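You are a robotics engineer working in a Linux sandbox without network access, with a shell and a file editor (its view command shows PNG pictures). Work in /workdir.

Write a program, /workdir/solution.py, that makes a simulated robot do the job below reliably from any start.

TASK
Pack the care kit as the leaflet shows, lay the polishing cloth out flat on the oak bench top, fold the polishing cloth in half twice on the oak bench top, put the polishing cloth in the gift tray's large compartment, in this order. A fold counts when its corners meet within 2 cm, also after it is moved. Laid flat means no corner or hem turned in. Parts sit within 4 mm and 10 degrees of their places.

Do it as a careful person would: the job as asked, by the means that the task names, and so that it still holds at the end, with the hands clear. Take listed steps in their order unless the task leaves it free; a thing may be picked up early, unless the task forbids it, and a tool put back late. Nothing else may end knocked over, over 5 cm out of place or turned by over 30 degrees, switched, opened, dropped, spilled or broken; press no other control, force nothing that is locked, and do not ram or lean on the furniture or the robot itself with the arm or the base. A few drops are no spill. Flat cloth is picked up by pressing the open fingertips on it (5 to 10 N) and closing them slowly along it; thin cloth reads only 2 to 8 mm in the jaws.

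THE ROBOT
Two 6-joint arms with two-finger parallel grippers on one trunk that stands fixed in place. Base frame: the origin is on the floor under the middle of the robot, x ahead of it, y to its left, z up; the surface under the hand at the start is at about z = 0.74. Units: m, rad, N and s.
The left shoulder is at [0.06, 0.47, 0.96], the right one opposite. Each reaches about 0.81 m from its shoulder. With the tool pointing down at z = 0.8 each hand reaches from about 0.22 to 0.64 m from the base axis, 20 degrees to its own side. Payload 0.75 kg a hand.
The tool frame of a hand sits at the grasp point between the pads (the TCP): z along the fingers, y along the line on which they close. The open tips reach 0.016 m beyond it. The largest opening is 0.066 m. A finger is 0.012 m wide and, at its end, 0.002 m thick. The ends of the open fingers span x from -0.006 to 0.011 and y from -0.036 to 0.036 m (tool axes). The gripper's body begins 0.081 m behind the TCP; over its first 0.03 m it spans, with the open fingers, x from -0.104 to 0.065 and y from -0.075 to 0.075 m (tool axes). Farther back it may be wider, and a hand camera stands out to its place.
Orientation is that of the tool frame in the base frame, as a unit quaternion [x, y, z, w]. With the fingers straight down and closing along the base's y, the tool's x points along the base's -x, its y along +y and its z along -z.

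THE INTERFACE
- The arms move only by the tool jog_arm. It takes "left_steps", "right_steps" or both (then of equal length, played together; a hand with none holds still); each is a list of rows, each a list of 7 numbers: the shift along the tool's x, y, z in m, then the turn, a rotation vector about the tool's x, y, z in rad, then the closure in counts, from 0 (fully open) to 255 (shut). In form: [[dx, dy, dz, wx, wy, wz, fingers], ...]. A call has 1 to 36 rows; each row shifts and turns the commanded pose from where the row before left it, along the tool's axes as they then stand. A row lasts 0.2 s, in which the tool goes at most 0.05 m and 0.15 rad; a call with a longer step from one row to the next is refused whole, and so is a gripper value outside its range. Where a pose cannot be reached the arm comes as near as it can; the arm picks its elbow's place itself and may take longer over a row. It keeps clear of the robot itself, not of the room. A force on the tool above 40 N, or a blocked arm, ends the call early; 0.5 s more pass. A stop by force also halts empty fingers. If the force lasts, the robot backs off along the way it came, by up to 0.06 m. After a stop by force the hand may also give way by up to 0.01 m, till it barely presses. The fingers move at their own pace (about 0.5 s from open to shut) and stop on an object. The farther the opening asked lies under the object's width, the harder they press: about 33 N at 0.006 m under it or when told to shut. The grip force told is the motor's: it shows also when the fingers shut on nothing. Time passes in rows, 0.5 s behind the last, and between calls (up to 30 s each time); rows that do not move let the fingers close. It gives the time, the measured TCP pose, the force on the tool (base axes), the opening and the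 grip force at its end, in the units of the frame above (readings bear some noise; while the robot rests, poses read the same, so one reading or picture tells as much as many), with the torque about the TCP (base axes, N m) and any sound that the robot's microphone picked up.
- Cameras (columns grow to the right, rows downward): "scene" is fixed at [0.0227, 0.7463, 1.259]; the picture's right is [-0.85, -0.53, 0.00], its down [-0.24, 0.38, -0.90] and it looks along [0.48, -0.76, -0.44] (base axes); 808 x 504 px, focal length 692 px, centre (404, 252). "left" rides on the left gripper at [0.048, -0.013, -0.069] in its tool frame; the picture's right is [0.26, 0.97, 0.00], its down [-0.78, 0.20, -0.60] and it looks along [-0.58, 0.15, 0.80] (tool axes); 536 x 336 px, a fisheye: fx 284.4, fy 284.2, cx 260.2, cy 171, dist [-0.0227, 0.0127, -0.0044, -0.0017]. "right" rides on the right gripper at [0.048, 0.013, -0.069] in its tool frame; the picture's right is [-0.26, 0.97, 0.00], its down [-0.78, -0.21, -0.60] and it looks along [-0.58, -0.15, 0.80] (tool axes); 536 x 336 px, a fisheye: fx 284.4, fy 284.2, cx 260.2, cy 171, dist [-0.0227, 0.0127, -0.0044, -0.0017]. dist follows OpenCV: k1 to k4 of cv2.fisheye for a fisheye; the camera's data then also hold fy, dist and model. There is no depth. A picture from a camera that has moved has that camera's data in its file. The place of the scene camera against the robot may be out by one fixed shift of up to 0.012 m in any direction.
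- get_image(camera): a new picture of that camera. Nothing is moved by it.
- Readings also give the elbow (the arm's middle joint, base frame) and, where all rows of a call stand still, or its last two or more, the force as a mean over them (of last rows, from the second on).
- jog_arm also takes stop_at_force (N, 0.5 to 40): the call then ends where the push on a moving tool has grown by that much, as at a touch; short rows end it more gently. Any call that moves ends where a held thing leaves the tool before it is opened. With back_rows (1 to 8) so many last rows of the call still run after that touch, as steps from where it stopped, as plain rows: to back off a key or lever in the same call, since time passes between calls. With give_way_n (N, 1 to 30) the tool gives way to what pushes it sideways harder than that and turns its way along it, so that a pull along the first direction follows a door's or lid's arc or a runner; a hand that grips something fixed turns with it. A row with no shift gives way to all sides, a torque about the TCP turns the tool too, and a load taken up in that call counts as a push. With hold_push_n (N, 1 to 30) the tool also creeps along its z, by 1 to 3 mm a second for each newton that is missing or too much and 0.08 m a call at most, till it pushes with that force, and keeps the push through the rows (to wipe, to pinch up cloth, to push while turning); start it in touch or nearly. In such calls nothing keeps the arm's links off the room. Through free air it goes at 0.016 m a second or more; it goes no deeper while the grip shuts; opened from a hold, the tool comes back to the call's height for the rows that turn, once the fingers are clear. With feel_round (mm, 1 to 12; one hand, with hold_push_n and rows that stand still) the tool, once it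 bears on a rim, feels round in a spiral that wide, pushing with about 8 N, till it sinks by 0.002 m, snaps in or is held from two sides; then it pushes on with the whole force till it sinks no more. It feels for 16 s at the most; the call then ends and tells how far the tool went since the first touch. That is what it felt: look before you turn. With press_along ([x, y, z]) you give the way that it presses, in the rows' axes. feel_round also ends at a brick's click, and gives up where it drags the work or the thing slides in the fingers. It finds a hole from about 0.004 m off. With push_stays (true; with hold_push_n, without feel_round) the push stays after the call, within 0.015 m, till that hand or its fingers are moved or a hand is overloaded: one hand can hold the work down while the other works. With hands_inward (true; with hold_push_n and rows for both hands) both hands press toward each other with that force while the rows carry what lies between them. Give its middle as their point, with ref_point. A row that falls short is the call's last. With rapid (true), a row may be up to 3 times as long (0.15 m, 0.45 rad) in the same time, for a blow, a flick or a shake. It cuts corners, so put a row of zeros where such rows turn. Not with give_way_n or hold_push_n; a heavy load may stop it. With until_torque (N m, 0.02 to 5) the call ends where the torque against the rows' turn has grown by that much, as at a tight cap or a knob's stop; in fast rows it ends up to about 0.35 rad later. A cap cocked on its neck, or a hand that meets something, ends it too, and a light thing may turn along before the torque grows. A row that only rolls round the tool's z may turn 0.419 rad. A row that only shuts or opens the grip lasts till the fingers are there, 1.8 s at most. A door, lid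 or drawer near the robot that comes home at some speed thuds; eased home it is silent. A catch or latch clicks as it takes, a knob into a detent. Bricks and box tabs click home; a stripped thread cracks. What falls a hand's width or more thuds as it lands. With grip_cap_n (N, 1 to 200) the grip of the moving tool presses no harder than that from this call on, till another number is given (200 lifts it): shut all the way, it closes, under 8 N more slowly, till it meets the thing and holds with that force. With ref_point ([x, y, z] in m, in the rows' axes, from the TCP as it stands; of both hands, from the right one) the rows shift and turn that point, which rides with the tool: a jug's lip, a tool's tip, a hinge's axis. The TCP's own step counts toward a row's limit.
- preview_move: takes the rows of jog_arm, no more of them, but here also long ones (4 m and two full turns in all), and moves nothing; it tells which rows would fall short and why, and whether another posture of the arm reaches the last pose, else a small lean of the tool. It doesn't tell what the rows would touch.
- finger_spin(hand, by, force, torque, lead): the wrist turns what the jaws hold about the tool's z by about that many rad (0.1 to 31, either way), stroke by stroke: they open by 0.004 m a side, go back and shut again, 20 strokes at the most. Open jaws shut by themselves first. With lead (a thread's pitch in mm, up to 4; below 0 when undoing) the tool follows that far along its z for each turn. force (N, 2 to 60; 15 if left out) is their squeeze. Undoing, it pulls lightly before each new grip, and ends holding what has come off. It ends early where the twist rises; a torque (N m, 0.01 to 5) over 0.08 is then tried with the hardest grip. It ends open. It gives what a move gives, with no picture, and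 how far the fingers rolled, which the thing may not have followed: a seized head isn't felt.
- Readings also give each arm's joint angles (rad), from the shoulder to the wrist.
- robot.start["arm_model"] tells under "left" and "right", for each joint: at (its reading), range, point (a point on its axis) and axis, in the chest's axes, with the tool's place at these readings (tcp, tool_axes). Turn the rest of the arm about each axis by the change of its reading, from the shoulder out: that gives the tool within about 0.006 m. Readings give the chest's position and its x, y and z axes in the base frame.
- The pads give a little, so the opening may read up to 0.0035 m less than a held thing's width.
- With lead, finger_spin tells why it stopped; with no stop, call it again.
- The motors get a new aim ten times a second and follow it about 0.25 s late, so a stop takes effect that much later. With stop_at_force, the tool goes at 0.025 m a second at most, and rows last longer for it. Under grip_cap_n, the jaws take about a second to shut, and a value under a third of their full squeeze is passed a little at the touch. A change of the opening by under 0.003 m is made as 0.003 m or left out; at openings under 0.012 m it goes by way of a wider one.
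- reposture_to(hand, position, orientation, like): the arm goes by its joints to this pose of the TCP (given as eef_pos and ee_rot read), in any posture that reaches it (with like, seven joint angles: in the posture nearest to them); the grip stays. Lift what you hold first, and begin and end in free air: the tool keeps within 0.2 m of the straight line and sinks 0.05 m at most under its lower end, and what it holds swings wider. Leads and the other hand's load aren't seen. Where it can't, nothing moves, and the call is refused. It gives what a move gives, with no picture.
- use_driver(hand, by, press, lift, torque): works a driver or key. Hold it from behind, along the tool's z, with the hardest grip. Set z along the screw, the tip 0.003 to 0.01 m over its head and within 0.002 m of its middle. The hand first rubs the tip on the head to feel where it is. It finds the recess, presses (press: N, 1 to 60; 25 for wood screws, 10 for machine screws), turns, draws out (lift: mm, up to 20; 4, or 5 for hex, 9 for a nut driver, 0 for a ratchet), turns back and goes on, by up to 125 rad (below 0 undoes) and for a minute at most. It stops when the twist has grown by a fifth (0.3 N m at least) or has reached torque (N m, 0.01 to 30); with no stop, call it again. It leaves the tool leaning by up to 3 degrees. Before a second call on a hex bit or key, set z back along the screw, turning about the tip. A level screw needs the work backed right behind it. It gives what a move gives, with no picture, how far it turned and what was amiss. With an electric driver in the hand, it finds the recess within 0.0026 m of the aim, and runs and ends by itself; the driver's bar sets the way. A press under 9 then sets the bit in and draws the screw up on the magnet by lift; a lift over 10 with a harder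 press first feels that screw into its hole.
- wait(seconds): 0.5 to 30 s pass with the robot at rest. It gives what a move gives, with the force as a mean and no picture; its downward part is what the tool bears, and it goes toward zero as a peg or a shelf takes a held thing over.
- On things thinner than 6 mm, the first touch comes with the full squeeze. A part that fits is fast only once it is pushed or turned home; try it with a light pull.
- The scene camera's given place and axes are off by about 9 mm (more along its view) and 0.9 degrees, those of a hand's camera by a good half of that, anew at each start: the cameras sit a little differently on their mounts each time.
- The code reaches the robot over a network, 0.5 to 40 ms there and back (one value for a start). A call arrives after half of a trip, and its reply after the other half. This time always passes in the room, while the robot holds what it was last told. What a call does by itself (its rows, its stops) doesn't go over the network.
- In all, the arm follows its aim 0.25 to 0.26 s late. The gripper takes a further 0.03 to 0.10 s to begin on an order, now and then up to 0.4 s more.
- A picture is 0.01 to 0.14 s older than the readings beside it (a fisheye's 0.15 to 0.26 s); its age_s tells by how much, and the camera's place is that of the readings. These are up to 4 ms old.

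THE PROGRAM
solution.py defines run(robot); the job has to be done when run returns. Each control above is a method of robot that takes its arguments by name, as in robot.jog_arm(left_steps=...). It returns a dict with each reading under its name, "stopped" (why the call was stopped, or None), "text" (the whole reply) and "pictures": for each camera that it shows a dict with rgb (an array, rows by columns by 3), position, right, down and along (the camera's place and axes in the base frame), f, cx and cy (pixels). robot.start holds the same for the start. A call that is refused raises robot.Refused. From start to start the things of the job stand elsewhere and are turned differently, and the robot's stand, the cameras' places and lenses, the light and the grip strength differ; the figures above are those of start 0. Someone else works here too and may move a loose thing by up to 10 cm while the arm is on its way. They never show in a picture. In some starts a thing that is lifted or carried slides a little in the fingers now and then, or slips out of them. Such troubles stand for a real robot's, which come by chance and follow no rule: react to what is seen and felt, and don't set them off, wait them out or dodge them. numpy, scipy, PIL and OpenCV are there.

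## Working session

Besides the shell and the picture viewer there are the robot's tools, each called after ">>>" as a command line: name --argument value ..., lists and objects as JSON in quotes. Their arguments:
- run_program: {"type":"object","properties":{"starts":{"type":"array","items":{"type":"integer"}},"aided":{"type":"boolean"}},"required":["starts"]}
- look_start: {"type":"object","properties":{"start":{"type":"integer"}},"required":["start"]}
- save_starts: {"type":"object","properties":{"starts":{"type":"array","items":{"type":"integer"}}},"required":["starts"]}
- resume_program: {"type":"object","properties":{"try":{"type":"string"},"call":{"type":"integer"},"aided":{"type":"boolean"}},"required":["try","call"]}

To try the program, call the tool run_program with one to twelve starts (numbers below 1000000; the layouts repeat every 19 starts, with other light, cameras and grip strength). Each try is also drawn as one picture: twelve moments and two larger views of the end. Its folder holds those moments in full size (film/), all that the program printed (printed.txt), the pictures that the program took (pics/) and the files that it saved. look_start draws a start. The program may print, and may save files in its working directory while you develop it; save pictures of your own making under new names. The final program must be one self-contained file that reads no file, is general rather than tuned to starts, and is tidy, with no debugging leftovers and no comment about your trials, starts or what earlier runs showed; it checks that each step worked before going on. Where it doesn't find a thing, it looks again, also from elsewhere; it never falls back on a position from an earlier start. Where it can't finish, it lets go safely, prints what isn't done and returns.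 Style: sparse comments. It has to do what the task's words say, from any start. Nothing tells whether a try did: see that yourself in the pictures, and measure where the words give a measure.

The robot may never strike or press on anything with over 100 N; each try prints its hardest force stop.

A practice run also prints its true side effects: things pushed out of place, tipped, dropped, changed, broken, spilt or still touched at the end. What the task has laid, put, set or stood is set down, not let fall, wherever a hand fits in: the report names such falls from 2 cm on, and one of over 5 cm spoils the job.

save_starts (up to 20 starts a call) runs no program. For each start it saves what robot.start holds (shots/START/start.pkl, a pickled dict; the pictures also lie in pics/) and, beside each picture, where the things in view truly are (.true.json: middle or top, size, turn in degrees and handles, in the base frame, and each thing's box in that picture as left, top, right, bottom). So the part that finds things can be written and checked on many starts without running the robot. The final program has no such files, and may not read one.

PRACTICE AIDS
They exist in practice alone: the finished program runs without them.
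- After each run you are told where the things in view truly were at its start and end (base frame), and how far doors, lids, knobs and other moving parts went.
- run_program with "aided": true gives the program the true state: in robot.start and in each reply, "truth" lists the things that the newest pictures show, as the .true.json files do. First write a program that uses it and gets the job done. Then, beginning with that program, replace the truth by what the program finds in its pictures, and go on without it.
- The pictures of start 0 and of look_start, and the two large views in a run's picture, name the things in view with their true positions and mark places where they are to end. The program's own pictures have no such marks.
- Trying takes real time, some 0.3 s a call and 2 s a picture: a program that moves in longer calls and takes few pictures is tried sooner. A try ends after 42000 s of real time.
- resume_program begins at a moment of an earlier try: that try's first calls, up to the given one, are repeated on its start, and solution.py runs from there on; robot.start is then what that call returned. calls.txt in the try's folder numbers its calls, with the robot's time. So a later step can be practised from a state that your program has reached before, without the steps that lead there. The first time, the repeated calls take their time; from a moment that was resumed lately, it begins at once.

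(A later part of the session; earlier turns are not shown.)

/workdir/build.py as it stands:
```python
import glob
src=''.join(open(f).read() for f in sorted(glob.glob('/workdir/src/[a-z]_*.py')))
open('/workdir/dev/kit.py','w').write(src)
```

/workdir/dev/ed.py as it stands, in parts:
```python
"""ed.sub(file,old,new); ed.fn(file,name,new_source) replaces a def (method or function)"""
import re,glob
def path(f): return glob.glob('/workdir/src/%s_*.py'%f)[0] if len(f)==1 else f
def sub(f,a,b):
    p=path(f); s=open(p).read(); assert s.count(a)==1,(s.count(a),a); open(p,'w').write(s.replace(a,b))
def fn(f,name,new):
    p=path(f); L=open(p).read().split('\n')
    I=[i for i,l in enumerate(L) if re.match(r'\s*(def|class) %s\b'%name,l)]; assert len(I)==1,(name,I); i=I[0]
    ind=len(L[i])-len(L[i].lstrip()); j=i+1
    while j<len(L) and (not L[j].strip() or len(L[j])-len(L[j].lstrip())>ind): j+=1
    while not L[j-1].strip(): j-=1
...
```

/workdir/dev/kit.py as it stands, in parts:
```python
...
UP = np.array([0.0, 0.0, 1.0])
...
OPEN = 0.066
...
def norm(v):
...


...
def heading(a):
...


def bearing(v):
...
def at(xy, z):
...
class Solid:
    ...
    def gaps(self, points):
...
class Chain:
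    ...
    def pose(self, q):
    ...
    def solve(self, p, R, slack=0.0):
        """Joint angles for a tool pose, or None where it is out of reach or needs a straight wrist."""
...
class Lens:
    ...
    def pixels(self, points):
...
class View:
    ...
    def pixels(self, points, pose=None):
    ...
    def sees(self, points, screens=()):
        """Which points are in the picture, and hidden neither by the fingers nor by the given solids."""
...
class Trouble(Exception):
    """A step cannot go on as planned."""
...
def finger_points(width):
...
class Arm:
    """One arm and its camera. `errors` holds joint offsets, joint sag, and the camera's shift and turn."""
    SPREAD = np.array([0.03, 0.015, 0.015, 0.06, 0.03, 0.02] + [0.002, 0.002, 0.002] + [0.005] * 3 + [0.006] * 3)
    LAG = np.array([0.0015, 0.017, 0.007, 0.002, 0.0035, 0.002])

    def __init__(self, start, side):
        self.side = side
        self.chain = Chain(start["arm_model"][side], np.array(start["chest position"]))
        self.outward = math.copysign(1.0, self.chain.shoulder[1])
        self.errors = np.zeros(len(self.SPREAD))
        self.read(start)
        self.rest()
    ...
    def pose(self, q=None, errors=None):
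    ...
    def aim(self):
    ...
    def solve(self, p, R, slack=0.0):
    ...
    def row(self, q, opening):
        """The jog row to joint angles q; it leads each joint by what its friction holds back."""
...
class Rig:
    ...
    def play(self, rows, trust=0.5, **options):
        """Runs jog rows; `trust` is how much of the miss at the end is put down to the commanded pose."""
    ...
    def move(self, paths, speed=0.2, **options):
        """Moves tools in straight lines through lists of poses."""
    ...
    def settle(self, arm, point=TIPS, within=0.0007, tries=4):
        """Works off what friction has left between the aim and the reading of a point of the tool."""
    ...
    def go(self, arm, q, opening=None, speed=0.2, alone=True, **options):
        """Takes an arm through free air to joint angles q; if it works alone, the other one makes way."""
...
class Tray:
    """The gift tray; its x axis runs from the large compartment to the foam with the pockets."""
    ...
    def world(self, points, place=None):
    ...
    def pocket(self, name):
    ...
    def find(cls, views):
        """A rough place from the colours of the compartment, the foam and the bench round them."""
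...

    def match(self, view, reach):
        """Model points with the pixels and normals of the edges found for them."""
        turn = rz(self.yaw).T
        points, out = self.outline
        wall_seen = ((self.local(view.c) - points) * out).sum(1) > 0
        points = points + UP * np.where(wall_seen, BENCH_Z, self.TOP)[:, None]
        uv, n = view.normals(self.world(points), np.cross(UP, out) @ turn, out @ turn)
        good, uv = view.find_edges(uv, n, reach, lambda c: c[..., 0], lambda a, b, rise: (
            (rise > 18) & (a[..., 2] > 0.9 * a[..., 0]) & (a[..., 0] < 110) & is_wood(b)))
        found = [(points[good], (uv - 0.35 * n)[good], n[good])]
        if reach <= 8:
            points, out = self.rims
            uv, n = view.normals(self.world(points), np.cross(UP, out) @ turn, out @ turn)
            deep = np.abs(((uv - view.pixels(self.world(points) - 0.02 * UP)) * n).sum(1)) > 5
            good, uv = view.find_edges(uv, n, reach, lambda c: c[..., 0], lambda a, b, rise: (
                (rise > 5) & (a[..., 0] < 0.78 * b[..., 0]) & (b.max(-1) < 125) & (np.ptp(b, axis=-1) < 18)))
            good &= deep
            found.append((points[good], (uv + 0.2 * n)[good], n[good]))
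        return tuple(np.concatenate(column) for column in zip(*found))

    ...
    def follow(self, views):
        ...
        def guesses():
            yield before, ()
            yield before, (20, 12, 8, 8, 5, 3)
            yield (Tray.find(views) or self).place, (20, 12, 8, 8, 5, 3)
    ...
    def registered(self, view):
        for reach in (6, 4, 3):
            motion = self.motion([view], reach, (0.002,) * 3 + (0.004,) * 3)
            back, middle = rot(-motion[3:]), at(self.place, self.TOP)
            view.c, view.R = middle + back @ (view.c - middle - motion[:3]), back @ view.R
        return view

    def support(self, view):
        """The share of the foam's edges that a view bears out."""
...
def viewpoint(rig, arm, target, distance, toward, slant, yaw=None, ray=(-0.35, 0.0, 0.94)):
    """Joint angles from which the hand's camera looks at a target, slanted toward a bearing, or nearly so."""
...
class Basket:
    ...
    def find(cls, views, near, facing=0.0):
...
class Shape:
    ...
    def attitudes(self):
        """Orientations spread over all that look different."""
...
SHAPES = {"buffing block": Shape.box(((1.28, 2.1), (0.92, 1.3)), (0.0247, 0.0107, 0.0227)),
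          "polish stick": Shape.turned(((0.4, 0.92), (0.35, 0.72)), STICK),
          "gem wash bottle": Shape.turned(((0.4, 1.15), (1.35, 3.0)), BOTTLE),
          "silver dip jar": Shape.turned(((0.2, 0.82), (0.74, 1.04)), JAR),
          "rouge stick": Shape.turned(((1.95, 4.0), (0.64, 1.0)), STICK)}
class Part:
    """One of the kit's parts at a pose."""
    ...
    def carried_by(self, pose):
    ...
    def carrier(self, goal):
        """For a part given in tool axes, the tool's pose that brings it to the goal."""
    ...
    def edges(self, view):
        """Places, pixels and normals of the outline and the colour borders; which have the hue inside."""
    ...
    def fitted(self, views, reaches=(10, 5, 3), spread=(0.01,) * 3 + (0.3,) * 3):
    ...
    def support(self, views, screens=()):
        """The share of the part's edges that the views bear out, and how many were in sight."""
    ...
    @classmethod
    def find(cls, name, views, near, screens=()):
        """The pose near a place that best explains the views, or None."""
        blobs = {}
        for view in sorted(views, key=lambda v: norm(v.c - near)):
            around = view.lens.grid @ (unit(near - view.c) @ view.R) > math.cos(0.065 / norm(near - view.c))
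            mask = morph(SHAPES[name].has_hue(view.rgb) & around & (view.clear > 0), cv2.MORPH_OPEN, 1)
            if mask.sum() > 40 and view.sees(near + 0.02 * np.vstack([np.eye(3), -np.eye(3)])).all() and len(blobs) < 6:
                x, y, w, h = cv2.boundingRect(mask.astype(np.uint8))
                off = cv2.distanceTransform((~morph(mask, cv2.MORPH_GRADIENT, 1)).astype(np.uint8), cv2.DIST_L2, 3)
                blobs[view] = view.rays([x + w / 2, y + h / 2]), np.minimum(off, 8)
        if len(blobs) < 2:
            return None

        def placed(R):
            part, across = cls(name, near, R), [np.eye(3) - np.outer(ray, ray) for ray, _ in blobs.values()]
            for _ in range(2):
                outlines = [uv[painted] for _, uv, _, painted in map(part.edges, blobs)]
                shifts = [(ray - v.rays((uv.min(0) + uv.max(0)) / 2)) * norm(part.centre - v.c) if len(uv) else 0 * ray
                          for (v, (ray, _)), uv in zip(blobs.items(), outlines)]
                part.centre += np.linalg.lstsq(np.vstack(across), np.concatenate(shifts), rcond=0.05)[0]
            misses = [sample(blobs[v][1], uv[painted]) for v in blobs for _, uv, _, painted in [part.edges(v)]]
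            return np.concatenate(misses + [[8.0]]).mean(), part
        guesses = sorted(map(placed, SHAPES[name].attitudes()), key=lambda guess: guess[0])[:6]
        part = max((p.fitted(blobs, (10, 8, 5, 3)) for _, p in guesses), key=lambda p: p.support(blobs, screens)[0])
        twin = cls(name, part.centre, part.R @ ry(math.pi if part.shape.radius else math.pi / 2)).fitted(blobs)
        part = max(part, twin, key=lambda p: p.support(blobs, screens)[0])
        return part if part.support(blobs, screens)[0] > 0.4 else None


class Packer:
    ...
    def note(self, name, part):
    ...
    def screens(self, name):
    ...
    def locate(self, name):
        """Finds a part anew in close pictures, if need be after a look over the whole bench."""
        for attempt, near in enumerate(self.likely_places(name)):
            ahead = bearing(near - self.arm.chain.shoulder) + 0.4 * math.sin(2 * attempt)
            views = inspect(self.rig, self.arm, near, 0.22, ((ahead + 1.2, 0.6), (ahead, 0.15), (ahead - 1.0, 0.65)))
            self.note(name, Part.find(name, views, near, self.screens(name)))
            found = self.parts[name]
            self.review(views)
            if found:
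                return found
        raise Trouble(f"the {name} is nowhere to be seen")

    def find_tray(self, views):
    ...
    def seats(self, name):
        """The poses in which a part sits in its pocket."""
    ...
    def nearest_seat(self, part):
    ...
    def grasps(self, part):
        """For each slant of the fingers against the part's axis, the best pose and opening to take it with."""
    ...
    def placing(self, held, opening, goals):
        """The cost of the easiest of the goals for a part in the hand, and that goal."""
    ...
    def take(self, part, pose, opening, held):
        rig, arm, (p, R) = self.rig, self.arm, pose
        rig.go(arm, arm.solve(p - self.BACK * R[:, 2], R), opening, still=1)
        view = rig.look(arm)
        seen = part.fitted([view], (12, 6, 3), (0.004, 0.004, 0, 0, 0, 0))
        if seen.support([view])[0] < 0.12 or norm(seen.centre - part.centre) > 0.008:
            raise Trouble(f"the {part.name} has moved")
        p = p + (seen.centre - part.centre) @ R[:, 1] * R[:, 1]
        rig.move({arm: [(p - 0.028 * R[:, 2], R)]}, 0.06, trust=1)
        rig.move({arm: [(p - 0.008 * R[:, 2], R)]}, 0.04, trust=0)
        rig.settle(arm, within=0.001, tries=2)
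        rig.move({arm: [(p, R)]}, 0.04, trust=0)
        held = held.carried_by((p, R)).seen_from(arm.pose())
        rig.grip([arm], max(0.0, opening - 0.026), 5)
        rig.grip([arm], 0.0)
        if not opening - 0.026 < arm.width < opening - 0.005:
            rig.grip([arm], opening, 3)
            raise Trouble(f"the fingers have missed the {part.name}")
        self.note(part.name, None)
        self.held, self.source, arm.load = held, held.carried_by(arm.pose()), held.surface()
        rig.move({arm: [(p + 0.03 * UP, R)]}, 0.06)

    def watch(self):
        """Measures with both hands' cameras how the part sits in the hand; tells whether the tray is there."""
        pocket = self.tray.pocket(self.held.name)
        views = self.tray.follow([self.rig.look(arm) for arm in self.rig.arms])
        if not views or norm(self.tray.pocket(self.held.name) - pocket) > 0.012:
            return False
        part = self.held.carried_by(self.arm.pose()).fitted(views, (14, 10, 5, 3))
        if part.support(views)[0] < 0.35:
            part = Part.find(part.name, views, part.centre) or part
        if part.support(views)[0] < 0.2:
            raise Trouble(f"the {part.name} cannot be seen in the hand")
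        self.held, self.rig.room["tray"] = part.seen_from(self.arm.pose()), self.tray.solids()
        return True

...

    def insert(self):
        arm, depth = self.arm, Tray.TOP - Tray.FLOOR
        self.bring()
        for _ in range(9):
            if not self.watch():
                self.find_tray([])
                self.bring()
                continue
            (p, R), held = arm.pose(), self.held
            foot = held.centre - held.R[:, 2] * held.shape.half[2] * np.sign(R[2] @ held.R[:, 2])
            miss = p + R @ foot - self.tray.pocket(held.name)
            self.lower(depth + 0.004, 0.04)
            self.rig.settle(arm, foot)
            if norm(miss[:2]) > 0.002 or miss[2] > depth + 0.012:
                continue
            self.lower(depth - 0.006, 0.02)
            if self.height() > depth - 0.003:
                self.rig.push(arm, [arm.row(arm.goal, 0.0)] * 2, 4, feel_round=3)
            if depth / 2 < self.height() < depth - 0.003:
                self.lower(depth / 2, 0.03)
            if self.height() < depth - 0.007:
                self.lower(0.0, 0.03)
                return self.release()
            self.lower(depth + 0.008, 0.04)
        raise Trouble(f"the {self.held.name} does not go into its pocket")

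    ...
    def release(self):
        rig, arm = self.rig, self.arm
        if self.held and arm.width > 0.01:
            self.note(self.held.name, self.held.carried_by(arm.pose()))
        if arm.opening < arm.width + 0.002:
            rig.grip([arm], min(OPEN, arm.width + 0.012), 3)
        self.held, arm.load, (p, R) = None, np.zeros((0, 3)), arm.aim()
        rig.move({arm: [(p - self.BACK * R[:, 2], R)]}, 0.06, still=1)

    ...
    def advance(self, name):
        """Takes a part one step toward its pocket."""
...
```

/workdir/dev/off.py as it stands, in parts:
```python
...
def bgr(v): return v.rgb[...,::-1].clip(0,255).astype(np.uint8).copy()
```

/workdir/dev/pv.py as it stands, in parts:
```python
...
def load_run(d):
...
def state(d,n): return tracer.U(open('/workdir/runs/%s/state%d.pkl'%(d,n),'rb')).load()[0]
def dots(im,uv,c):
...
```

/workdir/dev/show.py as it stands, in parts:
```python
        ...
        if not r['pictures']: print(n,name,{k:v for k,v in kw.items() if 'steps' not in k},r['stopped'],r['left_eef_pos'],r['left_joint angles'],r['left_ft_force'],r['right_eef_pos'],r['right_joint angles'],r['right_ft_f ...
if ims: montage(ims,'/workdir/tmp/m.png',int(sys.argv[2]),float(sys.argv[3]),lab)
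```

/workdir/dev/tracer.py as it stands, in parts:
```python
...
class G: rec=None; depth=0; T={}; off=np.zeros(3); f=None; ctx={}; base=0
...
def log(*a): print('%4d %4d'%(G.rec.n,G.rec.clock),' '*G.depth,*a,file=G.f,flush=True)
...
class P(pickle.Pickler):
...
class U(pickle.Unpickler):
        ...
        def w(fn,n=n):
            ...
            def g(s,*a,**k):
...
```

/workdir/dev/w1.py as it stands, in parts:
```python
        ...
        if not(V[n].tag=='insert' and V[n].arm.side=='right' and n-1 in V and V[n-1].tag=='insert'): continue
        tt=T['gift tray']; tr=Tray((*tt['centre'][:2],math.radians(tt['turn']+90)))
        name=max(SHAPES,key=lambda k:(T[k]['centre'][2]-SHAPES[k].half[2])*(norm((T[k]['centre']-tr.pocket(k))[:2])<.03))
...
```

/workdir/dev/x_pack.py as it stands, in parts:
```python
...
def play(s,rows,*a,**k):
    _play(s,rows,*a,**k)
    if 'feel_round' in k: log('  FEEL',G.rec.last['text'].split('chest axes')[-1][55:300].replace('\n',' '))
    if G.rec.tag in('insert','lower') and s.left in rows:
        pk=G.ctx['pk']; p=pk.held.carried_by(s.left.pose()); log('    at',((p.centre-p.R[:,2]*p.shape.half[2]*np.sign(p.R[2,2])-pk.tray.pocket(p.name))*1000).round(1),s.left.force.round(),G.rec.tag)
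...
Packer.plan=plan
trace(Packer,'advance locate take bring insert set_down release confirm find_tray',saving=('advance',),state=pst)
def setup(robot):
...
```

```bash
cd /workdir/dev && sed -i "s/tt\['turn'\]/tt['yaw']/" w1.py && python3 w1.py 049_start19 049_start21 049_start27 049_start32 049_start34 049_start35 > /tmp/w_old.txt; tail -1 /tmp/w_old.txt; grep -A3 "def is_tray" ../src/*.py; cat > /tmp/e.py <<'E'
import sys; sys.path.insert(0,'/workdir/dev')
from ed import *
sub('e','        if reach <= 8:\n','        if reach <= self.tolerance(view) + 2:\n')
sub('e','''                (rise > 5) & (a[..., 0] < 0.78 * b[..., 0]) & (b.max(-1) < 125) & (np.ptp(b, axis=-1) < 18)))
            good &= deep
''','''                (rise > 5) & (a[..., 0] < 0.78 * b[..., 0]) & (b.max(-1) < 125) & (np.ptp(b, axis=-1) < 18)
                & ((a[..., 1] < 0.8 * b[..., 1]) | (a[..., 2] > 1.04 * a[..., 1]))))
            good &= deep & view.sees(self.world(points), self.contents)
''')
sub('e','''    def match(self, view, reach):''','''    def tolerance(self, view):
        """How many pixels the foam may appear off its place."""
        return round(np.clip(1.5 / norm(view.c - self.pocket("gem wash bottle")), 6, 12))

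    def match(self, view, reach):''')
sub('e','''        for reach in (6, 4, 3):
            motion''','''        for reach in (self.tolerance(view), 6, 4, 3):
            motion''')
sub('e','yield before, ()','yield before, (8, 5, 3)')
E
python3 /tmp/e.py; python3 ../build.py; python3 w1.py 049_start19 049_start21 049_start27 049_start32 049_start34 049_start35
```

```text
[0.3466 0.4896 1.2852] [1.1234 1.4414 1.3548]
../src/b_view.py:def is_tray(c):
../src/b_view.py-    r, g, b = c[..., 0], c[..., 1], c[..., 2]
../src/b_view.py-    return (b > 1.15 * r + 3) & (b > 1.0 * g) & (b < 1.4 * g) & (g > 1.1 * r) & (r > 0.42 * b)
../src/b_view.py-
19 buf [0,1,1] 62/65/78 [0,2,-1] 64/51/78
19 pol [1,0,1] 6/67/50 [1,0,-1] 5/53/40 [1,0,1] 5/59/47 [-1,0,0] 1/49/39
19 gem [0,0,1] 20/63/59 [1,0,1] 33/57/59
19 sil [0,0,1] 15/50/37 [-1,1,-1] 28/56/32 [0,1,0] 16/50/39
19 rou [-1,1,2] 23/56/57 [0,0,2] 20/41/50
21 buf [2,2,1] 67/31/24 [0,2,1] 74/18/39 [1,-1,-1] 76/12/50 [3,0,0] 66/18/43
21 pol [2,1,0] 78/8/23 [1,1,0] 75/6/21
21 gem [1,0,1] 38/62/47 [1,0,1] 65/48/42
21 sil [2,2,0] 14/51/29 [0,0,1] 21/46/30 [0,1,2] 23/45/31 [0,1,1] 25/45/32
21 rou [1,0,2] 10/58/48 [2,-1,4] 11/53/42
27 buf [-1,0,2] 40/68/81 [-1,0,3] 37/66/77
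27 pol none none none none
27 gem [-1,0,1] 50/57/55 [0,1,2] 53/48/40
27 sil [-1,1,1] 26/55/54 [-2,2,1] 12/44/36 [-1,1,0] 27/51/38
27 rou [-1,2,2] 16/58/57 [-3,2,-1] 18/48/59 [1,0,2] 21/55/59 [-1,2,1] 20/46/63
32 buf [1,0,1] 37/49/49 [0,1,1] 40/22/47
32 pol [3,3,-2] 0/43/26 [0,0,2] 0/46/41 none [0,1,2] 10/51/43
32 gem [0,1,1] 46/65/51 [1,2,1] 56/61/43 [1,2,1] 64/59/47
32 sil [0,2,2] 24/55/36 [-1,3,0] 23/55/28
32 rou [0,0,1] 21/55/65 [0,0,-1] 25/53/63
34 buf [-1,-1,2] 3/44/57 none
34 pol none none none none
34 gem [0,1,2] 34/56/52 [0,0,1] 34/57/40 [-1,0,1] 36/55/45
34 sil [1,0,2] 13/52/47 [0,0,0] 30/56/46
34 rou [0,1,2] 18/63/53 [1,0,1] 18/58/45
35 buf [1,0,1] 22/58/92 [-1,-1,1] 17/53/82 [0,-1,2] 32/48/91 [0,1,1] 26/52/86
35 pol none none none none
35 gem [1,0,1] 40/72/46 [0,0,2] 41/67/40 [0,-1,1] 47/64/41
35 sil [1,0,2] 12/70/44 [1,1,1] 29/69/40
35 rou [0,0,1] 26/57/61 [0,1,-1] 28/59/56
[0.1283 0.5442 0.9409] [1.0406 0.86   0.9473]
```

```bash
cd /workdir/dev && cat > /tmp/e.py <<'E'
import sys; sys.path.insert(0,'/workdir/dev')
from ed import *
sub('c','LAG = np.array([0.0015, 0.017, 0.007, 0.002, 0.0035, 0.002])','LAG = np.array([0.002, 0.019, 0.006, 0.0015, 0.003, 0.001])')
fn('d','settle','''
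    def home_in(self, arm, pose, point):
        """Comes down to a pose until a point of the tool reads true; friction then acts alike on the way on down."""
        p, R = pose
        q, back = arm.solve(p, R), arm.solve(p + 0.008 * UP, R)
        if q is None or back is None:
            raise Trouble("a pose is out of reach")
        back += 0.004 * np.sign(back - q)
        for _ in range(4):
            self.play({arm: [arm.row(k, arm.opening) for k in (back, back, (back + q) / 2, q, q)]}, trust=0.9)
            place, facing = arm.pose()
            if norm((place + facing @ point - p - R @ point) * (1, 1, 0.4)) < 0.0008:
                return
''')
sub('i','''        rig.move({arm: [(p - 0.008 * R[:, 2], R)]}, 0.04, trust=0)
        rig.settle(arm, within=0.001, tries=2)
''','''        rig.move({arm: [(p - 0.012 * R[:, 2], R)]}, 0.04)
''')
fn('i','bring','''
    def bring(self, attempt):
        """Holds the part over its pocket, with the other hand's camera beside it."""
        rig, arm = self.rig, self.arm
        cost, seat = self.placing(self.held, arm.width + 0.012, self.seats(self.held.name))
        if cost == math.inf:
            raise Trouble(f"the {seat.name}'s pocket is out of reach")
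        p, R = self.held.carrier(seat)
        rig.go(arm, arm.solve(p + 0.04 * UP, R), speed=0.15)
        for distance, aside, slant in itertools.product((0.25, 0.32), np.roll((0.75, 0.4, 1.1), attempt), (0.85, 0.7, 0.55)):
            toward = self.tray.yaw + aside * arm.outward
            q = viewpoint(rig, self.watcher, at(seat.centre, Tray.TOP + 0.025), distance, toward, slant, toward)
            with contextlib.suppress(Trouble):
                return rig.go(self.watcher, q, OPEN, alone=False, still=1)
''')
fn('i','height','''
    def foot(self):
        """The lower end of the held part, in tool axes."""
        axis = self.held.R[:, 2]
        return self.held.centre - axis * self.held.shape.half[2] * np.sign(self.arm.pose()[1][2] @ axis)

    def offset(self):
        """Where the held part's lower end is, from the middle of its pocket's mouth."""
        p, R = self.arm.pose()
        return p + R @ self.foot() - at(self.tray.pocket(self.held.name), Tray.TOP)
''')
fn('i','lower','''
    def aimed(self, offset):
        """The tool's pose that holds the part upright at such an offset."""
        p, R = self.held.carrier(self.nearest_seat(self.held.carried_by(self.arm.pose())))
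        return p + offset + (Tray.TOP - Tray.FLOOR) * UP, R

    def enters(self, aside):
        """Lines the part up a little aside of its pocket's middle and tries whether it goes in."""
        for _ in range(3):
            self.rig.home_in(self.arm, self.aimed(aside + 0.005 * UP), self.foot())
            if not self.watch():
                return False
            if norm((self.offset() - aside)[:2]) < 0.0011:
                break
        self.rig.move({self.arm: [(self.arm.aim()[0] - (self.offset()[2] + 0.006) * UP, self.arm.aim()[1])]}, 0.02, trust=0, still=1)
        return self.offset()[2] < -0.003 and self.watch() and self.offset()[2] < -0.002 and norm(self.offset()[:2]) < 0.004
''')
fn('i','insert','''
    def insert(self):
        for attempt in range(7):
            self.bring(attempt // 2)
            if not self.watch():
                self.find_tray([])
            elif self.enters(0.001 * (attempt > 1) * heading(2.5 * attempt)):
                p, R = self.arm.aim()
                self.rig.move({self.arm: [(p - (self.offset()[2] + Tray.TOP - Tray.FLOOR) * UP, R)]}, 0.03, trust=0)
                return self.release()
            self.rig.move({self.arm: [(self.arm.aim()[0] + 0.02 * UP, self.arm.aim()[1])]}, 0.05)
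        raise Trouble(f"the {self.held.name} does not go into its pocket")
''')
sub('i','if arm.opening < arm.width + 0.002:','if arm.opening < max(0.001, arm.width - 0.003):')
E
python3 /tmp/e.py; python3 ../build.py; cat > a.py <<'E'
from pv import *
ctx,V,L,off=load_run('049_start21'); c=state('049_start21',209); pk=c['pk']; name='silver dip jar'
print({k:p and p.centre for k,p in pk.parts.items()})
ns=[n for n in V if 212<n<266]; print(ns)
E
python3 a.py
```

```text
{'buffing block': array([0.517 , 0.0491, 0.769 ]), 'polish stick': array([0.5188, 0.0105, 0.7779]), 'gem wash bottle': array([0.5147, 0.092 , 0.7844]), 'silver dip jar': array([0.4061, 0.2376, 0.7733]), 'rouge stick': array([0.5098, 0.2623, 0.7813])}
[214, 216, 218, 221, 222, 224, 225, 227, 228, 230, 231, 233, 234, 236, 237, 239, 241, 243, 245, 247, 249, 251, 253, 255, 257, 259, 261, 263, 265]
```

```bash
cd /workdir/dev && cat > a.py <<'E'
from pv import *
ctx,V,L,off=load_run('049_start21'); c=state('049_start21',209); pk=c['pk']; name='silver dip jar'; P=pk.parts[name]; ims=[]
for ns in ((214,216,218),(243,245,247),(249,251,253),(255,257,259),(261,263,265)):
    vs=[V[n] for n in ns]; f=Part.find(name,vs,P.centre,pk.screens(name)); g=P.fitted(vs)
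    print(ns,f and f.centre,g.centre,[round(g.support([v],pk.screens(name))[0],2) for v in vs])
    if ns[0]==214:
      for v in vs:
        im=cv2.resize(bgr(v),None,fx=3,fy=3); dots(im,g.edges(v)[1]*3+1,(0,0,255)); dots(im,g.match(v,3)[1]*3+1,(0,255,0)); u=(v.pixels(g.centre)*3).astype(int); ims.append(cv2.getRectSubPix(im,(400,400),tuple(map(float,u))))
cv2.imwrite('/workdir/tmp/m.png',np.hstack(ims))
E
python3 a.py
```

```text
(214, 216, 218) None [0.4058 0.2378 0.7731] [np.float64(0.6), np.float64(0.47), np.float64(0.54)]
(243, 245, 247) None [0.4064 0.2383 0.7756] [np.float64(0.0), np.float64(0.41), np.float64(0.0)]
(249, 251, 253) None [0.4063 0.2373 0.7742] [np.float64(0.67), np.float64(0.47), np.float64(0.31)]
(255, 257, 259) None [0.4061 0.2376 0.7733] [np.float64(0.0), np.float64(0.0), np.float64(0.0)]
(261, 263, 265) [0.4066 0.2378 0.7737] [0.4065 0.2378 0.7737] [np.float64(0.56), np.float64(0.57), np.float64(0.49)]
```

View /workdir/tmp/m.png

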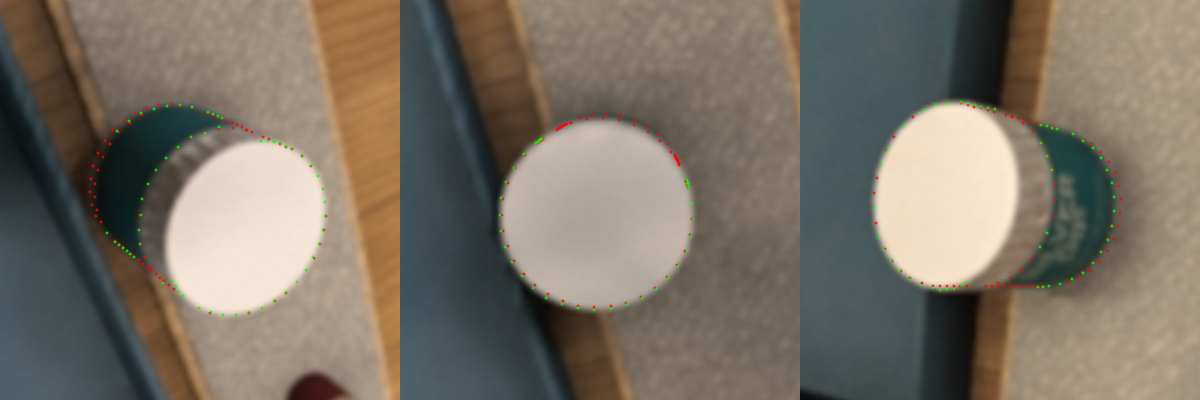

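```bash
cd /workdir/dev && cat > /tmp/e.py <<'E'
import sys; sys.path.insert(0,'/workdir/dev')
from ed import *
sub('h','def find(cls, name, views, near, screens=()):','def find(cls, name, views, near, screens=(), known=None):')
sub('h','''        guesses = sorted(map(placed, SHAPES[name].attitudes()), key=lambda guess: guess[0])[:6]
        part = max((p.fitted(blobs, (10, 8, 5, 3)) for _, p in guesses), key=lambda p: p.support(blobs, screens)[0])''','''        guesses = [p for _, p in sorted(map(placed, SHAPES[name].attitudes()), key=lambda guess: guess[0])[:6]]
        guesses.append(known or cls(name, near, np.eye(3)))
        part = max((p.fitted(blobs, (10, 8, 5, 3)) for p in guesses), key=lambda p: p.support(blobs, screens)[0])''')
sub('i','''            self.note(name, Part.find(name, views, near, self.screens(name)))
''','''            self.note(name, Part.find(name, views, near, self.screens(name), self.parts.get(name)))
''')
sub('i','part = Part.find(part.name, views, part.centre) or part','part = Part.find(part.name, views, part.centre, known=part) or part')
sub('/workdir/dev/x_pack.py',"if G.rec.tag in('insert','lower') and","if G.rec.clock>700: raise RuntimeError('time')\n    if G.rec.tag in('insert','enters') and")
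sub('/workdir/dev/x_pack.py',"take bring insert","take enters insert")
E
python3 /tmp/e.py; cd ..; python3 build.py; cp dev/x_pack.py solution.py; cat > dev/pk.sh <<'E'
for d in /workdir/runs/$1; do echo -n "${d##*start}: "; grep -E "RAISED|near|stopp|apart|find_tray|^ *[0-9]+ +[0-9]+  advance|enters.*False|set_down|EXC" $d/log.txt | sed -e 's/^ *[0-9]* *\([0-9]*\) *advance@\([0-9]*\) \([a-z][a-z][a-z]\).*/\3@\2(\1)/' -e 's/^ *[0-9]* *[0-9]* *//' -e 's/ w[0-9.]*\/.*//' -e 's/RAISED/!/; s/Trouble//' | cut -c1-${2:-80} | tr '\n' ';' | tr -s ' '; echo; done
E
```

```text
(no output)
```

>>> run_program --starts '[21,27,32,34]' --aided true

```text
start 21: the program ran to its end; ended at 357 s after 272 calls; force stops 0; side effects: none; picture: runs/050_start21/film.png
truly, at the start (base frame, m): silver dip jar middle [0.404, 0.24, 0.772], turned 163.0 degrees; gem wash bottle middle [0.562, 0.265, 0.786], turned -90.0 degrees; rouge stick middle [0.507, 0.265, 0.78], turned -90.0 degrees; polish stick middle [0.352, 0.351, 0.75], turned -180.0 degrees; buffing block middle [0.305, 0.242, 0.771], turned -4.0 degrees; polishing cloth middle [0.484, -0.341, 0.759], its own corners [[0.559, -0.238, 0.781], [0.382, -0.275, 0.745], [0.4, -0.434, 0.745], [0.576, -0.387, 0.747]], 41% lying open; oak bench top top [0.645, 0.085, 0.74], turned -90.0 degrees; gift tray's large compartment top [0.396, 0.085, 0.745], turned -90.0 degrees; gift tray middle [0.43, 0.085, 0.753], turned -90.0 degrees; care goods board middle [0.44, 0.265, 0.744], turned -90.0 degrees; small basket middle [0.48, -0.34, 0.77], turned -84.0 degrees
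truly, at the end (base frame, m): silver dip jar middle [0.517, 0.129, 0.769], turned 145.0 degrees; gem wash bottle middle [0.518, 0.078, 0.783], turned -122.0 degrees; rouge stick middle [0.517, 0.175, 0.777], turned -122.0 degrees; polish stick middle [0.515, -0.005, 0.777], turned 64.0 degrees; buffing block middle [0.515, 0.035, 0.768], turned 90.0 degrees; polishing cloth middle [0.484, -0.341, 0.759], its own corners [[0.559, -0.238, 0.781], [0.382, -0.275, 0.745], [0.4, -0.434, 0.745], [0.576, -0.387, 0.747]], 41% lying open; oak bench top top [0.645, 0.085, 0.74], turned -90.0 degrees; gift tray's large compartment top [0.393, 0.087, 0.745], turned -90.0 degrees; gift tray middle [0.427, 0.087, 0.753], turned -90.0 degrees; care goods board middle [0.44, 0.265, 0.744], turned -90.0 degrees; care kit leaflet middle [0.791, 0.133, 0.873], turned -92.0 degrees; small basket middle [0.48, -0.34, 0.77], turned -84.0 degrees

start 27: the program ran to its end; ended at 472 s after 335 calls; force stops 0; side effects: none; picture: runs/050_start27/film.png
truly, at the start (base frame, m): silver dip jar middle [0.456, 0.273, 0.772], turned -86.0 degrees; gem wash bottle middle [0.516, 0.283, 0.786], turned 179.0 degrees; rouge stick middle [0.637, 0.207, 0.75], turned -170.0 degrees; polish stick middle [0.403, 0.286, 0.78], turned 180.0 degrees; buffing block middle [0.294, 0.279, 0.769], turned -131.0 degrees; polishing cloth middle [0.634, -0.456, 0.759], its own corners [[0.699, -0.346, 0.781], [0.526, -0.401, 0.745], [0.559, -0.557, 0.745], [0.73, -0.493, 0.747]], 40% lying open; oak bench top top [0.645, 0.085, 0.74], turned -90.0 degrees; gift tray's large compartment top [0.395, 0.085, 0.745], turned -90.0 degrees; care goods board middle [0.453, 0.273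, 0.744], turned -86.0 degrees; gift tray middle [0.43, 0.085, 0.753], turned -90.0 degrees
truly, at the end (base frame, m): silver dip jar middle [0.518, 0.129, 0.769], turned -100.0 degrees; gem wash bottle middle [0.518, 0.078, 0.783], turned 158.0 degrees; rouge stick middle [0.473, 0.426, 0.75], turned 84.0 degrees; polish stick middle [0.519, -0.003, 0.777], turned 108.0 degrees; buffing block middle [0.519, 0.037, 0.768], turned 90.0 degrees; polishing cloth middle [0.634, -0.456, 0.759], its own corners [[0.699, -0.346, 0.781], [0.526, -0.401, 0.745], [0.559, -0.557, 0.745], [0.73, -0.493, 0.747]], 40% lying open; oak bench top top [0.645, 0.085, 0.74], turned -90.0 degrees; gift tray's large compartment top [0.395, 0.086, 0.745], turned -90.0 degrees; care goods board middle [0.453, 0.273, 0.744], turned -86.0 degrees; teal t-shirt middle [0.627, 0.631, 0.766], its own corners (two of the hem, then the upper outer ends) [[0.604, 0.686, 0.746], [0.65, 0.66, 0.742], [0.593, 0.621, 0.741], [0.773, 0.632, 0.747]], the middle of its top edge [0.665, 0.591, 0.742], 20% lying open; gift tray middle [0.429, 0.086, 0.753], turned -90.0 degrees; small basket middle [0.63, -0.456, 0.77], turned -78.0 degrees

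start 32: the program ran to its end; ended at 612 s after 432 calls; force stops 0; side effects: none; picture: runs/050_start32/film.png
truly, at the start (base frame, m): silver dip jar middle [0.489, 0.235, 0.772], turned 81.0 degrees; gem wash bottle middle [0.398, 0.267, 0.786], turned -148.0 degrees; rouge stick middle [0.336, 0.341, 0.75], turned 180.0 degrees; polish stick middle [0.285, 0.35, 0.75], turned 6.0 degrees; buffing block middle [0.326, 0.265, 0.771], turned -90.0 degrees; polishing cloth middle [0.705, -0.418, 0.759], its own corners [[0.786, -0.319, 0.781], [0.607, -0.347, 0.745], [0.616, -0.507, 0.745], [0.795, -0.469, 0.747]], 40% lying open; oak bench top top [0.645, 0.085, 0.74], turned -90.0 degrees; gift tray's large compartment top [0.396, 0.085, 0.745], turned -90.0 degrees; care goods board middle [0.44, 0.265, 0.744], turned -90.0 degrees; gift tray middle [0.43, 0.085, 0.753], turned -90.0 degrees; care kit leaflet middle [0.751, 0.112, 0.873], turned -101.0 degrees
truly, at the end (base frame, m): silver dip jar middle [0.512, 0.132, 0.769], turned 56.0 degrees; gem wash bottle middle [0.511, 0.082, 0.783], turned 139.0 degrees; rouge stick middle [0.512, 0.178, 0.777], turned 4.0 degrees; polish stick middle [0.51, -0.002, 0.777], turned -137.0 degrees; buffing block middle [0.51, 0.039, 0.768], turned 89.0 degrees; polishing cloth middle [0.705, -0.418, 0.759], its own corners [[0.786, -0.319, 0.781], [0.607, -0.347, 0.745], [0.616, -0.507, 0.745], [0.795, -0.469, 0.747]], 40% lying open; oak bench top top [0.645, 0.085, 0.74], turned -90.0 degrees; gift tray's large compartment top [0.387, 0.09, 0.745], turned -90.0 degrees; gift tray middle [0.422, 0.09, 0.753], turned -90.0 degrees; care goods board middle [0.44, 0.265, 0.744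], turned -90.0 degrees; care kit leaflet middle [0.751, 0.112, 0.873], turned -101.0 degrees

start 34: the program ran to its end; ended at 549 s after 384 calls; force stops 0; side effects: none; picture: runs/050_start34/film.png
truly, at the start (base frame, m): silver dip jar middle [0.51, 0.313, 0.769], turned 92.0 degrees; gem wash bottle middle [0.389, 0.298, 0.786], turned 175.0 degrees; rouge stick middle [0.513, 0.249, 0.78], turned 118.0 degrees; polish stick middle [0.433, 0.285, 0.78], turned -125.0 degrees; buffing block middle [0.267, 0.323, 0.751], turned -74.0 degrees; polishing cloth middle [0.49, -0.396, 0.759], its own corners [[0.601, -0.332, 0.781], [0.424, -0.294, 0.745], [0.375, -0.447, 0.745], [0.555, -0.475, 0.747]], 40% lying open; oak bench top top [0.645, 0.085, 0.74], turned -90.0 degrees; gift tray's large compartment top [0.395, 0.085, 0.745], turned -90.0 degrees; care goods board middle [0.443, 0.276, 0.744], turned -99.0 degrees; gift tray middle [0.43, 0.085, 0.753], turned -90.0 degrees; small basket middle [0.487, -0.394, 0.77], turned -108.0 degrees; care kit leaflet middle [0.792, 0.154, 0.873], turned -107.0 degrees
truly, at the end (base frame, m): silver dip jar middle [0.515, 0.134, 0.769], turned -24.0 degrees; gem wash bottle middle [0.513, 0.083, 0.783], turned 105.0 degrees; rouge stick middle [0.515, 0.179, 0.777], turned 88.0 degrees; polish stick middle [0.513, 0.002, 0.777], turned 62.0 degrees; buffing block middle [0.515, 0.038, 0.768], turned 90.0 degrees; polishing cloth middle [0.49, -0.396, 0.759], its own corners [[0.601, -0.332, 0.781], [0.424, -0.294, 0.745], [0.375, -0.447, 0.745], [0.555, -0.475, 0.747]], 40% lying open; oak bench top top [0.645, 0.085, 0.74], turned -90.0 degrees; gift tray's large compartment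 top [0.391, 0.091, 0.745], turned -90.0 degrees; gift tray middle [0.425, 0.091, 0.753], turned -90.0 degrees; care goods board middle [0.443, 0.276, 0.744], turned -99.0 degrees; care kit leaflet middle [0.792, 0.154, 0.873], turned -107.0 degrees
```

```bash
cd /workdir && sh dev/pk.sh '050_*'; sed -n 4,28p runs/050_start21/log.txt | cut -c1-120
```

```text
21: enters@58 False;enters@84 False;find_tray@98 ;find_tray@107 ;buf@40(167);near left polish stick 2;pol@127(227);gem@170(268);sil@201(310);rou@233(357);
27: enters@58 False;buf@40(114);pol@83(163);enters@135 False;near left gem wash bottle 2;gem@116(239);sil@181(281);advance@214 ! ('there is no room to take the rouge stick');advance@221 ! ('there is no room to take the rouge stick');set_down@241 ;rou@227(346);set_down@259 ;rou@245(371);set_down@277 ;rou@263(397);set_down@295 ;rou@281(422);set_down@313 ;rou@299(447);set_down@331 ;rou@317(472);advance@335 ! RuntimeError('cap');EXC RuntimeError('cap') [('run', 39), ('pack', 1512), ('adv', 10)];
32: enters@59 False;enters@85 False;find_tray@96 ;find_tray@105 ;enters@114 False;find_tray@140 ;enters@149 False;insert@54 ! ('the buffing block does not go into its pocket');advance@40 ! ('the buffing block does not go into its pocket');set_down@155 ;enters@177 False;insert@173 ! ("the buffing block's pocket is out of reach");advance@154 ! ("the buffing block's pocket is out of reach");set_down@200 ;buf@199(344);set_down@249 ;pol@234(379);pol@253(435);gem@297(480);sil@330(532);enters@393 False;rou@374(595);buf@425(612);
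34: set_down@54 ;buf@40(92);enters@76 False;enters@94 False;find_tray@108 ;find_tray@117 ;buf@58(202);buf@140(218);enters@165 ! ('the polish stick cannot be seen in the hand');insert@161 ! ('the polish stick cannot be seen in the hand');advance@147 ! ('the polish stick cannot be seen in the hand');near left polish stick 2;set_down@177 ;enters@199 ! ('the polish stick cannot be seen in the hand');insert@195 ! ('the polish stick cannot be seen in the hand');advance@176 ! ('the polish stick cannot be seen in the hand');near left polish stick 3;set_down@220 ;pol@219(383);enters@274 False;gem@255(450);sil@311(506);rou@351(548);
  55   91        at [-1.4  1.6 35. ] [ 4. -2.  4.] insert
  58   95      miss [-2.4  2.2 35.4] rot [ 1.   1.8 -0.1] dheld [ 0.3 -0.3 -0.9] 1.3 dtray [-0.1  0.1 -0.5]
  59   96         at [-0.4  0.7 23.1] [ 3. -1.  4.] enters
  60   98         at [-1.6 -0.3 24.6] [-2.  1.  3.] enters
  61   99         at [ 0.2  0.9 22.8] [-9.  8.  3.] enters
  62  101         at [-1.6 -1.3 27.9] [-0. -0.  4.] enters
  64  101       miss [-2.1 -0.9 28.3] rot [0.5 0.2 0.6] dheld [-0.8 -0.5  0.1] 0.8 dtray [-0.1 -1.   0.8]
  65  103         at [ 0.6  1.8 25.5] [-4.  3.  4.] enters
  66  104         at [ 1.9  1.1 25.6] [-2.  2.  4.] enters
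  67  106         at [ 1.9  0.2 26.4] [ 4. -2.  4.] enters
  68  107         at [-0.1 -0.5 24.7] [ 3. -3.  4.] enters
  70  107       miss [ 0.4 -1.1 24.1] rot [-1.8  0.4 -0.8] dheld [-0.2  0.7  0.9] 1.9 dtray [-0.1 -1.   1.8]
  71  109         at [-0.7 -1.4 26. ] [ 4. -2.  3.] enters
  72  110         at [-1.7 -0.7 23.1] [-2.  1.  4.] enters
  73  112         at [-0.5 -1.3 27.6] [ 3. -3.  4.] enters
  74  113         at [ 0.5  0.4 25.6] [ 4. -2.  4.] enters
  76  113       miss [ 0.4  0.7 25.8] rot [ 1.7 -0.5  0.5] dheld [-0.3 -0.4 -0.1] 1.4 dtray [ 0.   0.4 -3.2]
  77  115         at [-1.1 -0.3 14.9] [ 4. -1.  5.] enters
  79  115       miss [-1.1 -0.3 14.9] rot [ 1.2 -0.4  0.4] dheld [0. 0. 0.] 0.0 dtray [0. 0. 0.]
  79  115    enters@58  False w49.0/66.0 T[518, 34, 42] t1
  80  116        at [-2.1 -1.2 32.5] [ 4. -4. -7.] insert
  81  117        at [-0.4  2.6 36.3] [ 14. -11.  -6.] insert
  84  118      miss [ 1.1  2.6 36.6] rot [0.7 0.6 0.5] dheld [ 1.2  0.4 -1. ] 0.3 dtray [-0.9  1.9 -4.7]
  85  120         at [ 0.6  0.8 27.6] [-1.  1.  4.] enters
  86  121         at [ 1.4  0.3 25.7] [ 1. -0.  4.] enters
```

```bash
cd /workdir && grep -E "plan|locate.*rouge|release" runs/050_start27/log.txt | tail -12 | cut -c1-120; grep -v "  at " runs/050_start34/log.txt | sed -n '/locate@147/,/insert@161/p' | cut -c1-120;  python3 dev/show.py 050_start21 2 0.7 78 79; cp tmp/m.png tmp/m1.png;  python3 dev/show.py 050_start32 2 0.7 58 59; cp tmp/m.png tmp/m2.png; python3 dev/show.py 050_start34 2 0.7 164 165; cp tmp/m.png tmp/m3.png;  python3 dev/show.py 050_start34 2 0.7 75 76; cp tmp/m.png tmp/m4.png; python3 mont.py 2 1 tmp/m[1-4].png
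```

```text
 269  379   locate@263 rouge stick [478, 430, 14] t90.8 w65.5/66.1 T[474, 430, 10] t90
 269  379     plan kind 2 lean 7 slant 86 held [-6, 0, 13]
 281  397    release@279   w31.6/66.1 T[476, 430, 10] t90
 287  404   locate@281 rouge stick [480, 429, 14] t90.4 w65.5/66.1 T[476, 430, 10] t90
 287  404     plan kind 2 lean 6 slant 86 held [-6, 0, 13]
 299  422    release@297   w30.4/66.1 T[474, 430, 10] t90
 305  430   locate@299 rouge stick [478, 429, 13] t90.6 w65.5/66.1 T[474, 430, 10] t90
 305  430     plan kind 2 lean 5 slant 86 held [-6, 0, 13]
 317  447    release@315   w30.7/66.1 T[475, 430, 10] t90
 323  454   locate@317 rouge stick [478, 430, 13] t90.5 w65.8/66.1 T[475, 430, 10] t90
 323  454     plan kind 2 lean 4 slant 95 held [-6, 0, 8]
 335  472    release@333   w31.6/66.1 T[473, 426, 10] t90
 153  227   locate@147 polish stick [437, 287, 41] t0.3 w66.0/66.0 T[433, 285, 40] t0
 153  227     plan kind 0 lean 34 slant 34 held [13, 0, 18]
 161  241   take@153   w18.4/66.0 T[434, 285, 70] t0
 165  249      miss [ 0.2  3.2 38.3] rot [0.5 0.4 0. ] dheld [-0.1  0.5 -1. ] 0.6 dtray [ 0.3  0.3 -5.8]
 169  252       miss [-0.6  1.1 24.4] rot [ 0.7  0.3 -0. ] dheld [-0.2 -0.4 -0.1] 0.6 dtray [ 0.  -0.5  0.2]
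 173  255       miss [ 0.2  0.2 25.9] rot [-0.2  0.3  0. ] dheld [ 0.1 -0.2  0.1] 0.1 dtray [-0.1 -0.4 -1. ]
 176  257    enters@165 RAISED Trouble('the polish stick cannot be seen in the hand')
 176  257   insert@161 RAISED Trouble('the polish stick cannot be seen in the hand')
```

View /workdir/tmp/m.png

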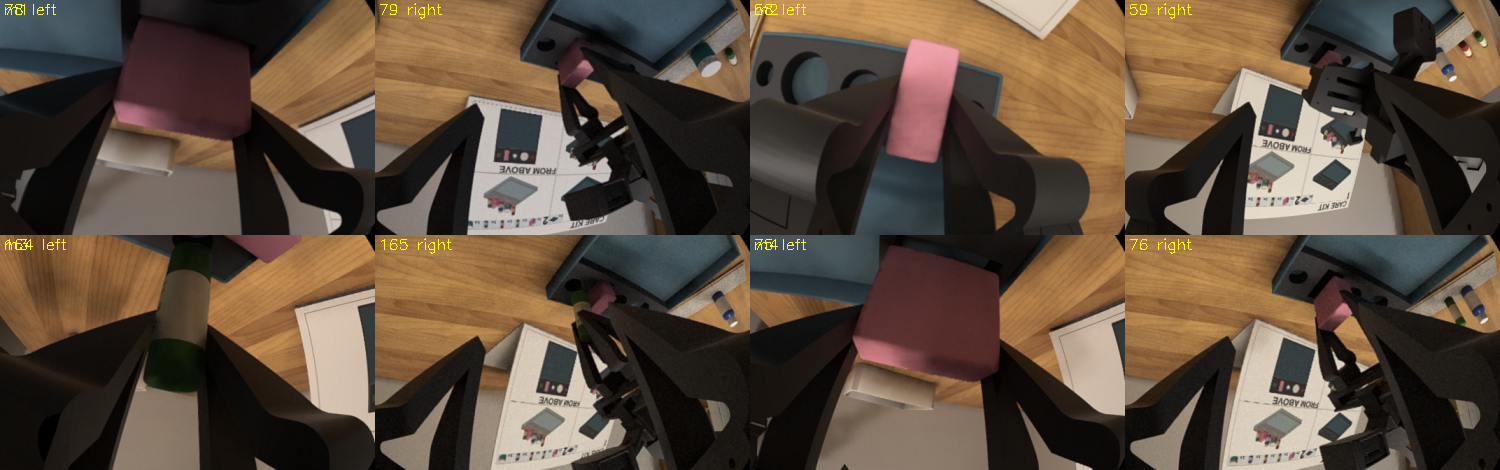

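```bash
cd /workdir/dev && cat > a.py <<'E'
from pv import *
c=state('050_start27',263); pk=c['pk']; name='rouge stick'; P=pk.parts[name]; rig=pk.rig; arm=pk.arm
print(P.centre,P.R[:,2],[(s.centre,s.half,bearing(s.R[:,0])) for s in rig.room['leaflet']])
for cost,pose,op,held in pk.grasps(P):
    why=[]
    for goal in pk.seats(name):
        p,R=held.carrier(goal); poses=[(p, R), (p + 0.04 * UP, R), (p - pk.BACK * R[:, 2], R)]; J=[arm.solve(*x,.012) for x in poses]
        if any(q is None for q in J): why.append('-'); continue
        if any(q[4]<.2 or abs(q[3])>1.5 for q in J): why.append('w'); continue
        pts=np.vstack([a+np.vstack([finger_points(round(op-.006,3)),HAND_BODY])@R.T for a,_ in poses])
        g={n:min(s.gaps(pts).min() for s in so) for n,so in rig.room.items() if so and n!=name}; n=min(g,key=g.get); why.append('%s%d'%(n[:2],g[n]*1000))
    print('%.1f'%cost,round(math.degrees(math.atan2(-held.R[0,2],-held.R[2,2]))),' '.join(why))
E
python3 a.py
```

```text
[0.4796 0.4288 0.7526] [-0.9945  0.1047 -0.0036] [(array([0.8037, 0.0414, 0.8725]), array([0.003 , 0.213 , 0.1639]), 0.169203673205105), (array([0.8629, 0.0515, 0.74  ]), array([0.05  , 0.213 , 0.1325]), 0.169203673205105)]
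1.9 -129 - - - - - - - - - - - - - - - - - - - - - - - -
1.9 -120 - - - - - - - - - - - - - - - - - - - - - - - -
1.8 -112 - - - - - - - - - - - - - - - - - - - - - - - -
1.7 -103 - - - - - - - - - - - - - - - - - - - - - - - -
1.4 -95 - - - - - - - w w w - w w w - - - - - - - - - -
1.3 -86 - - - - - - w w w w - w w w - - - - - - - - - -
1.6 -77 - - - - - - w w w w - w w w w - - - - - - - - -
```

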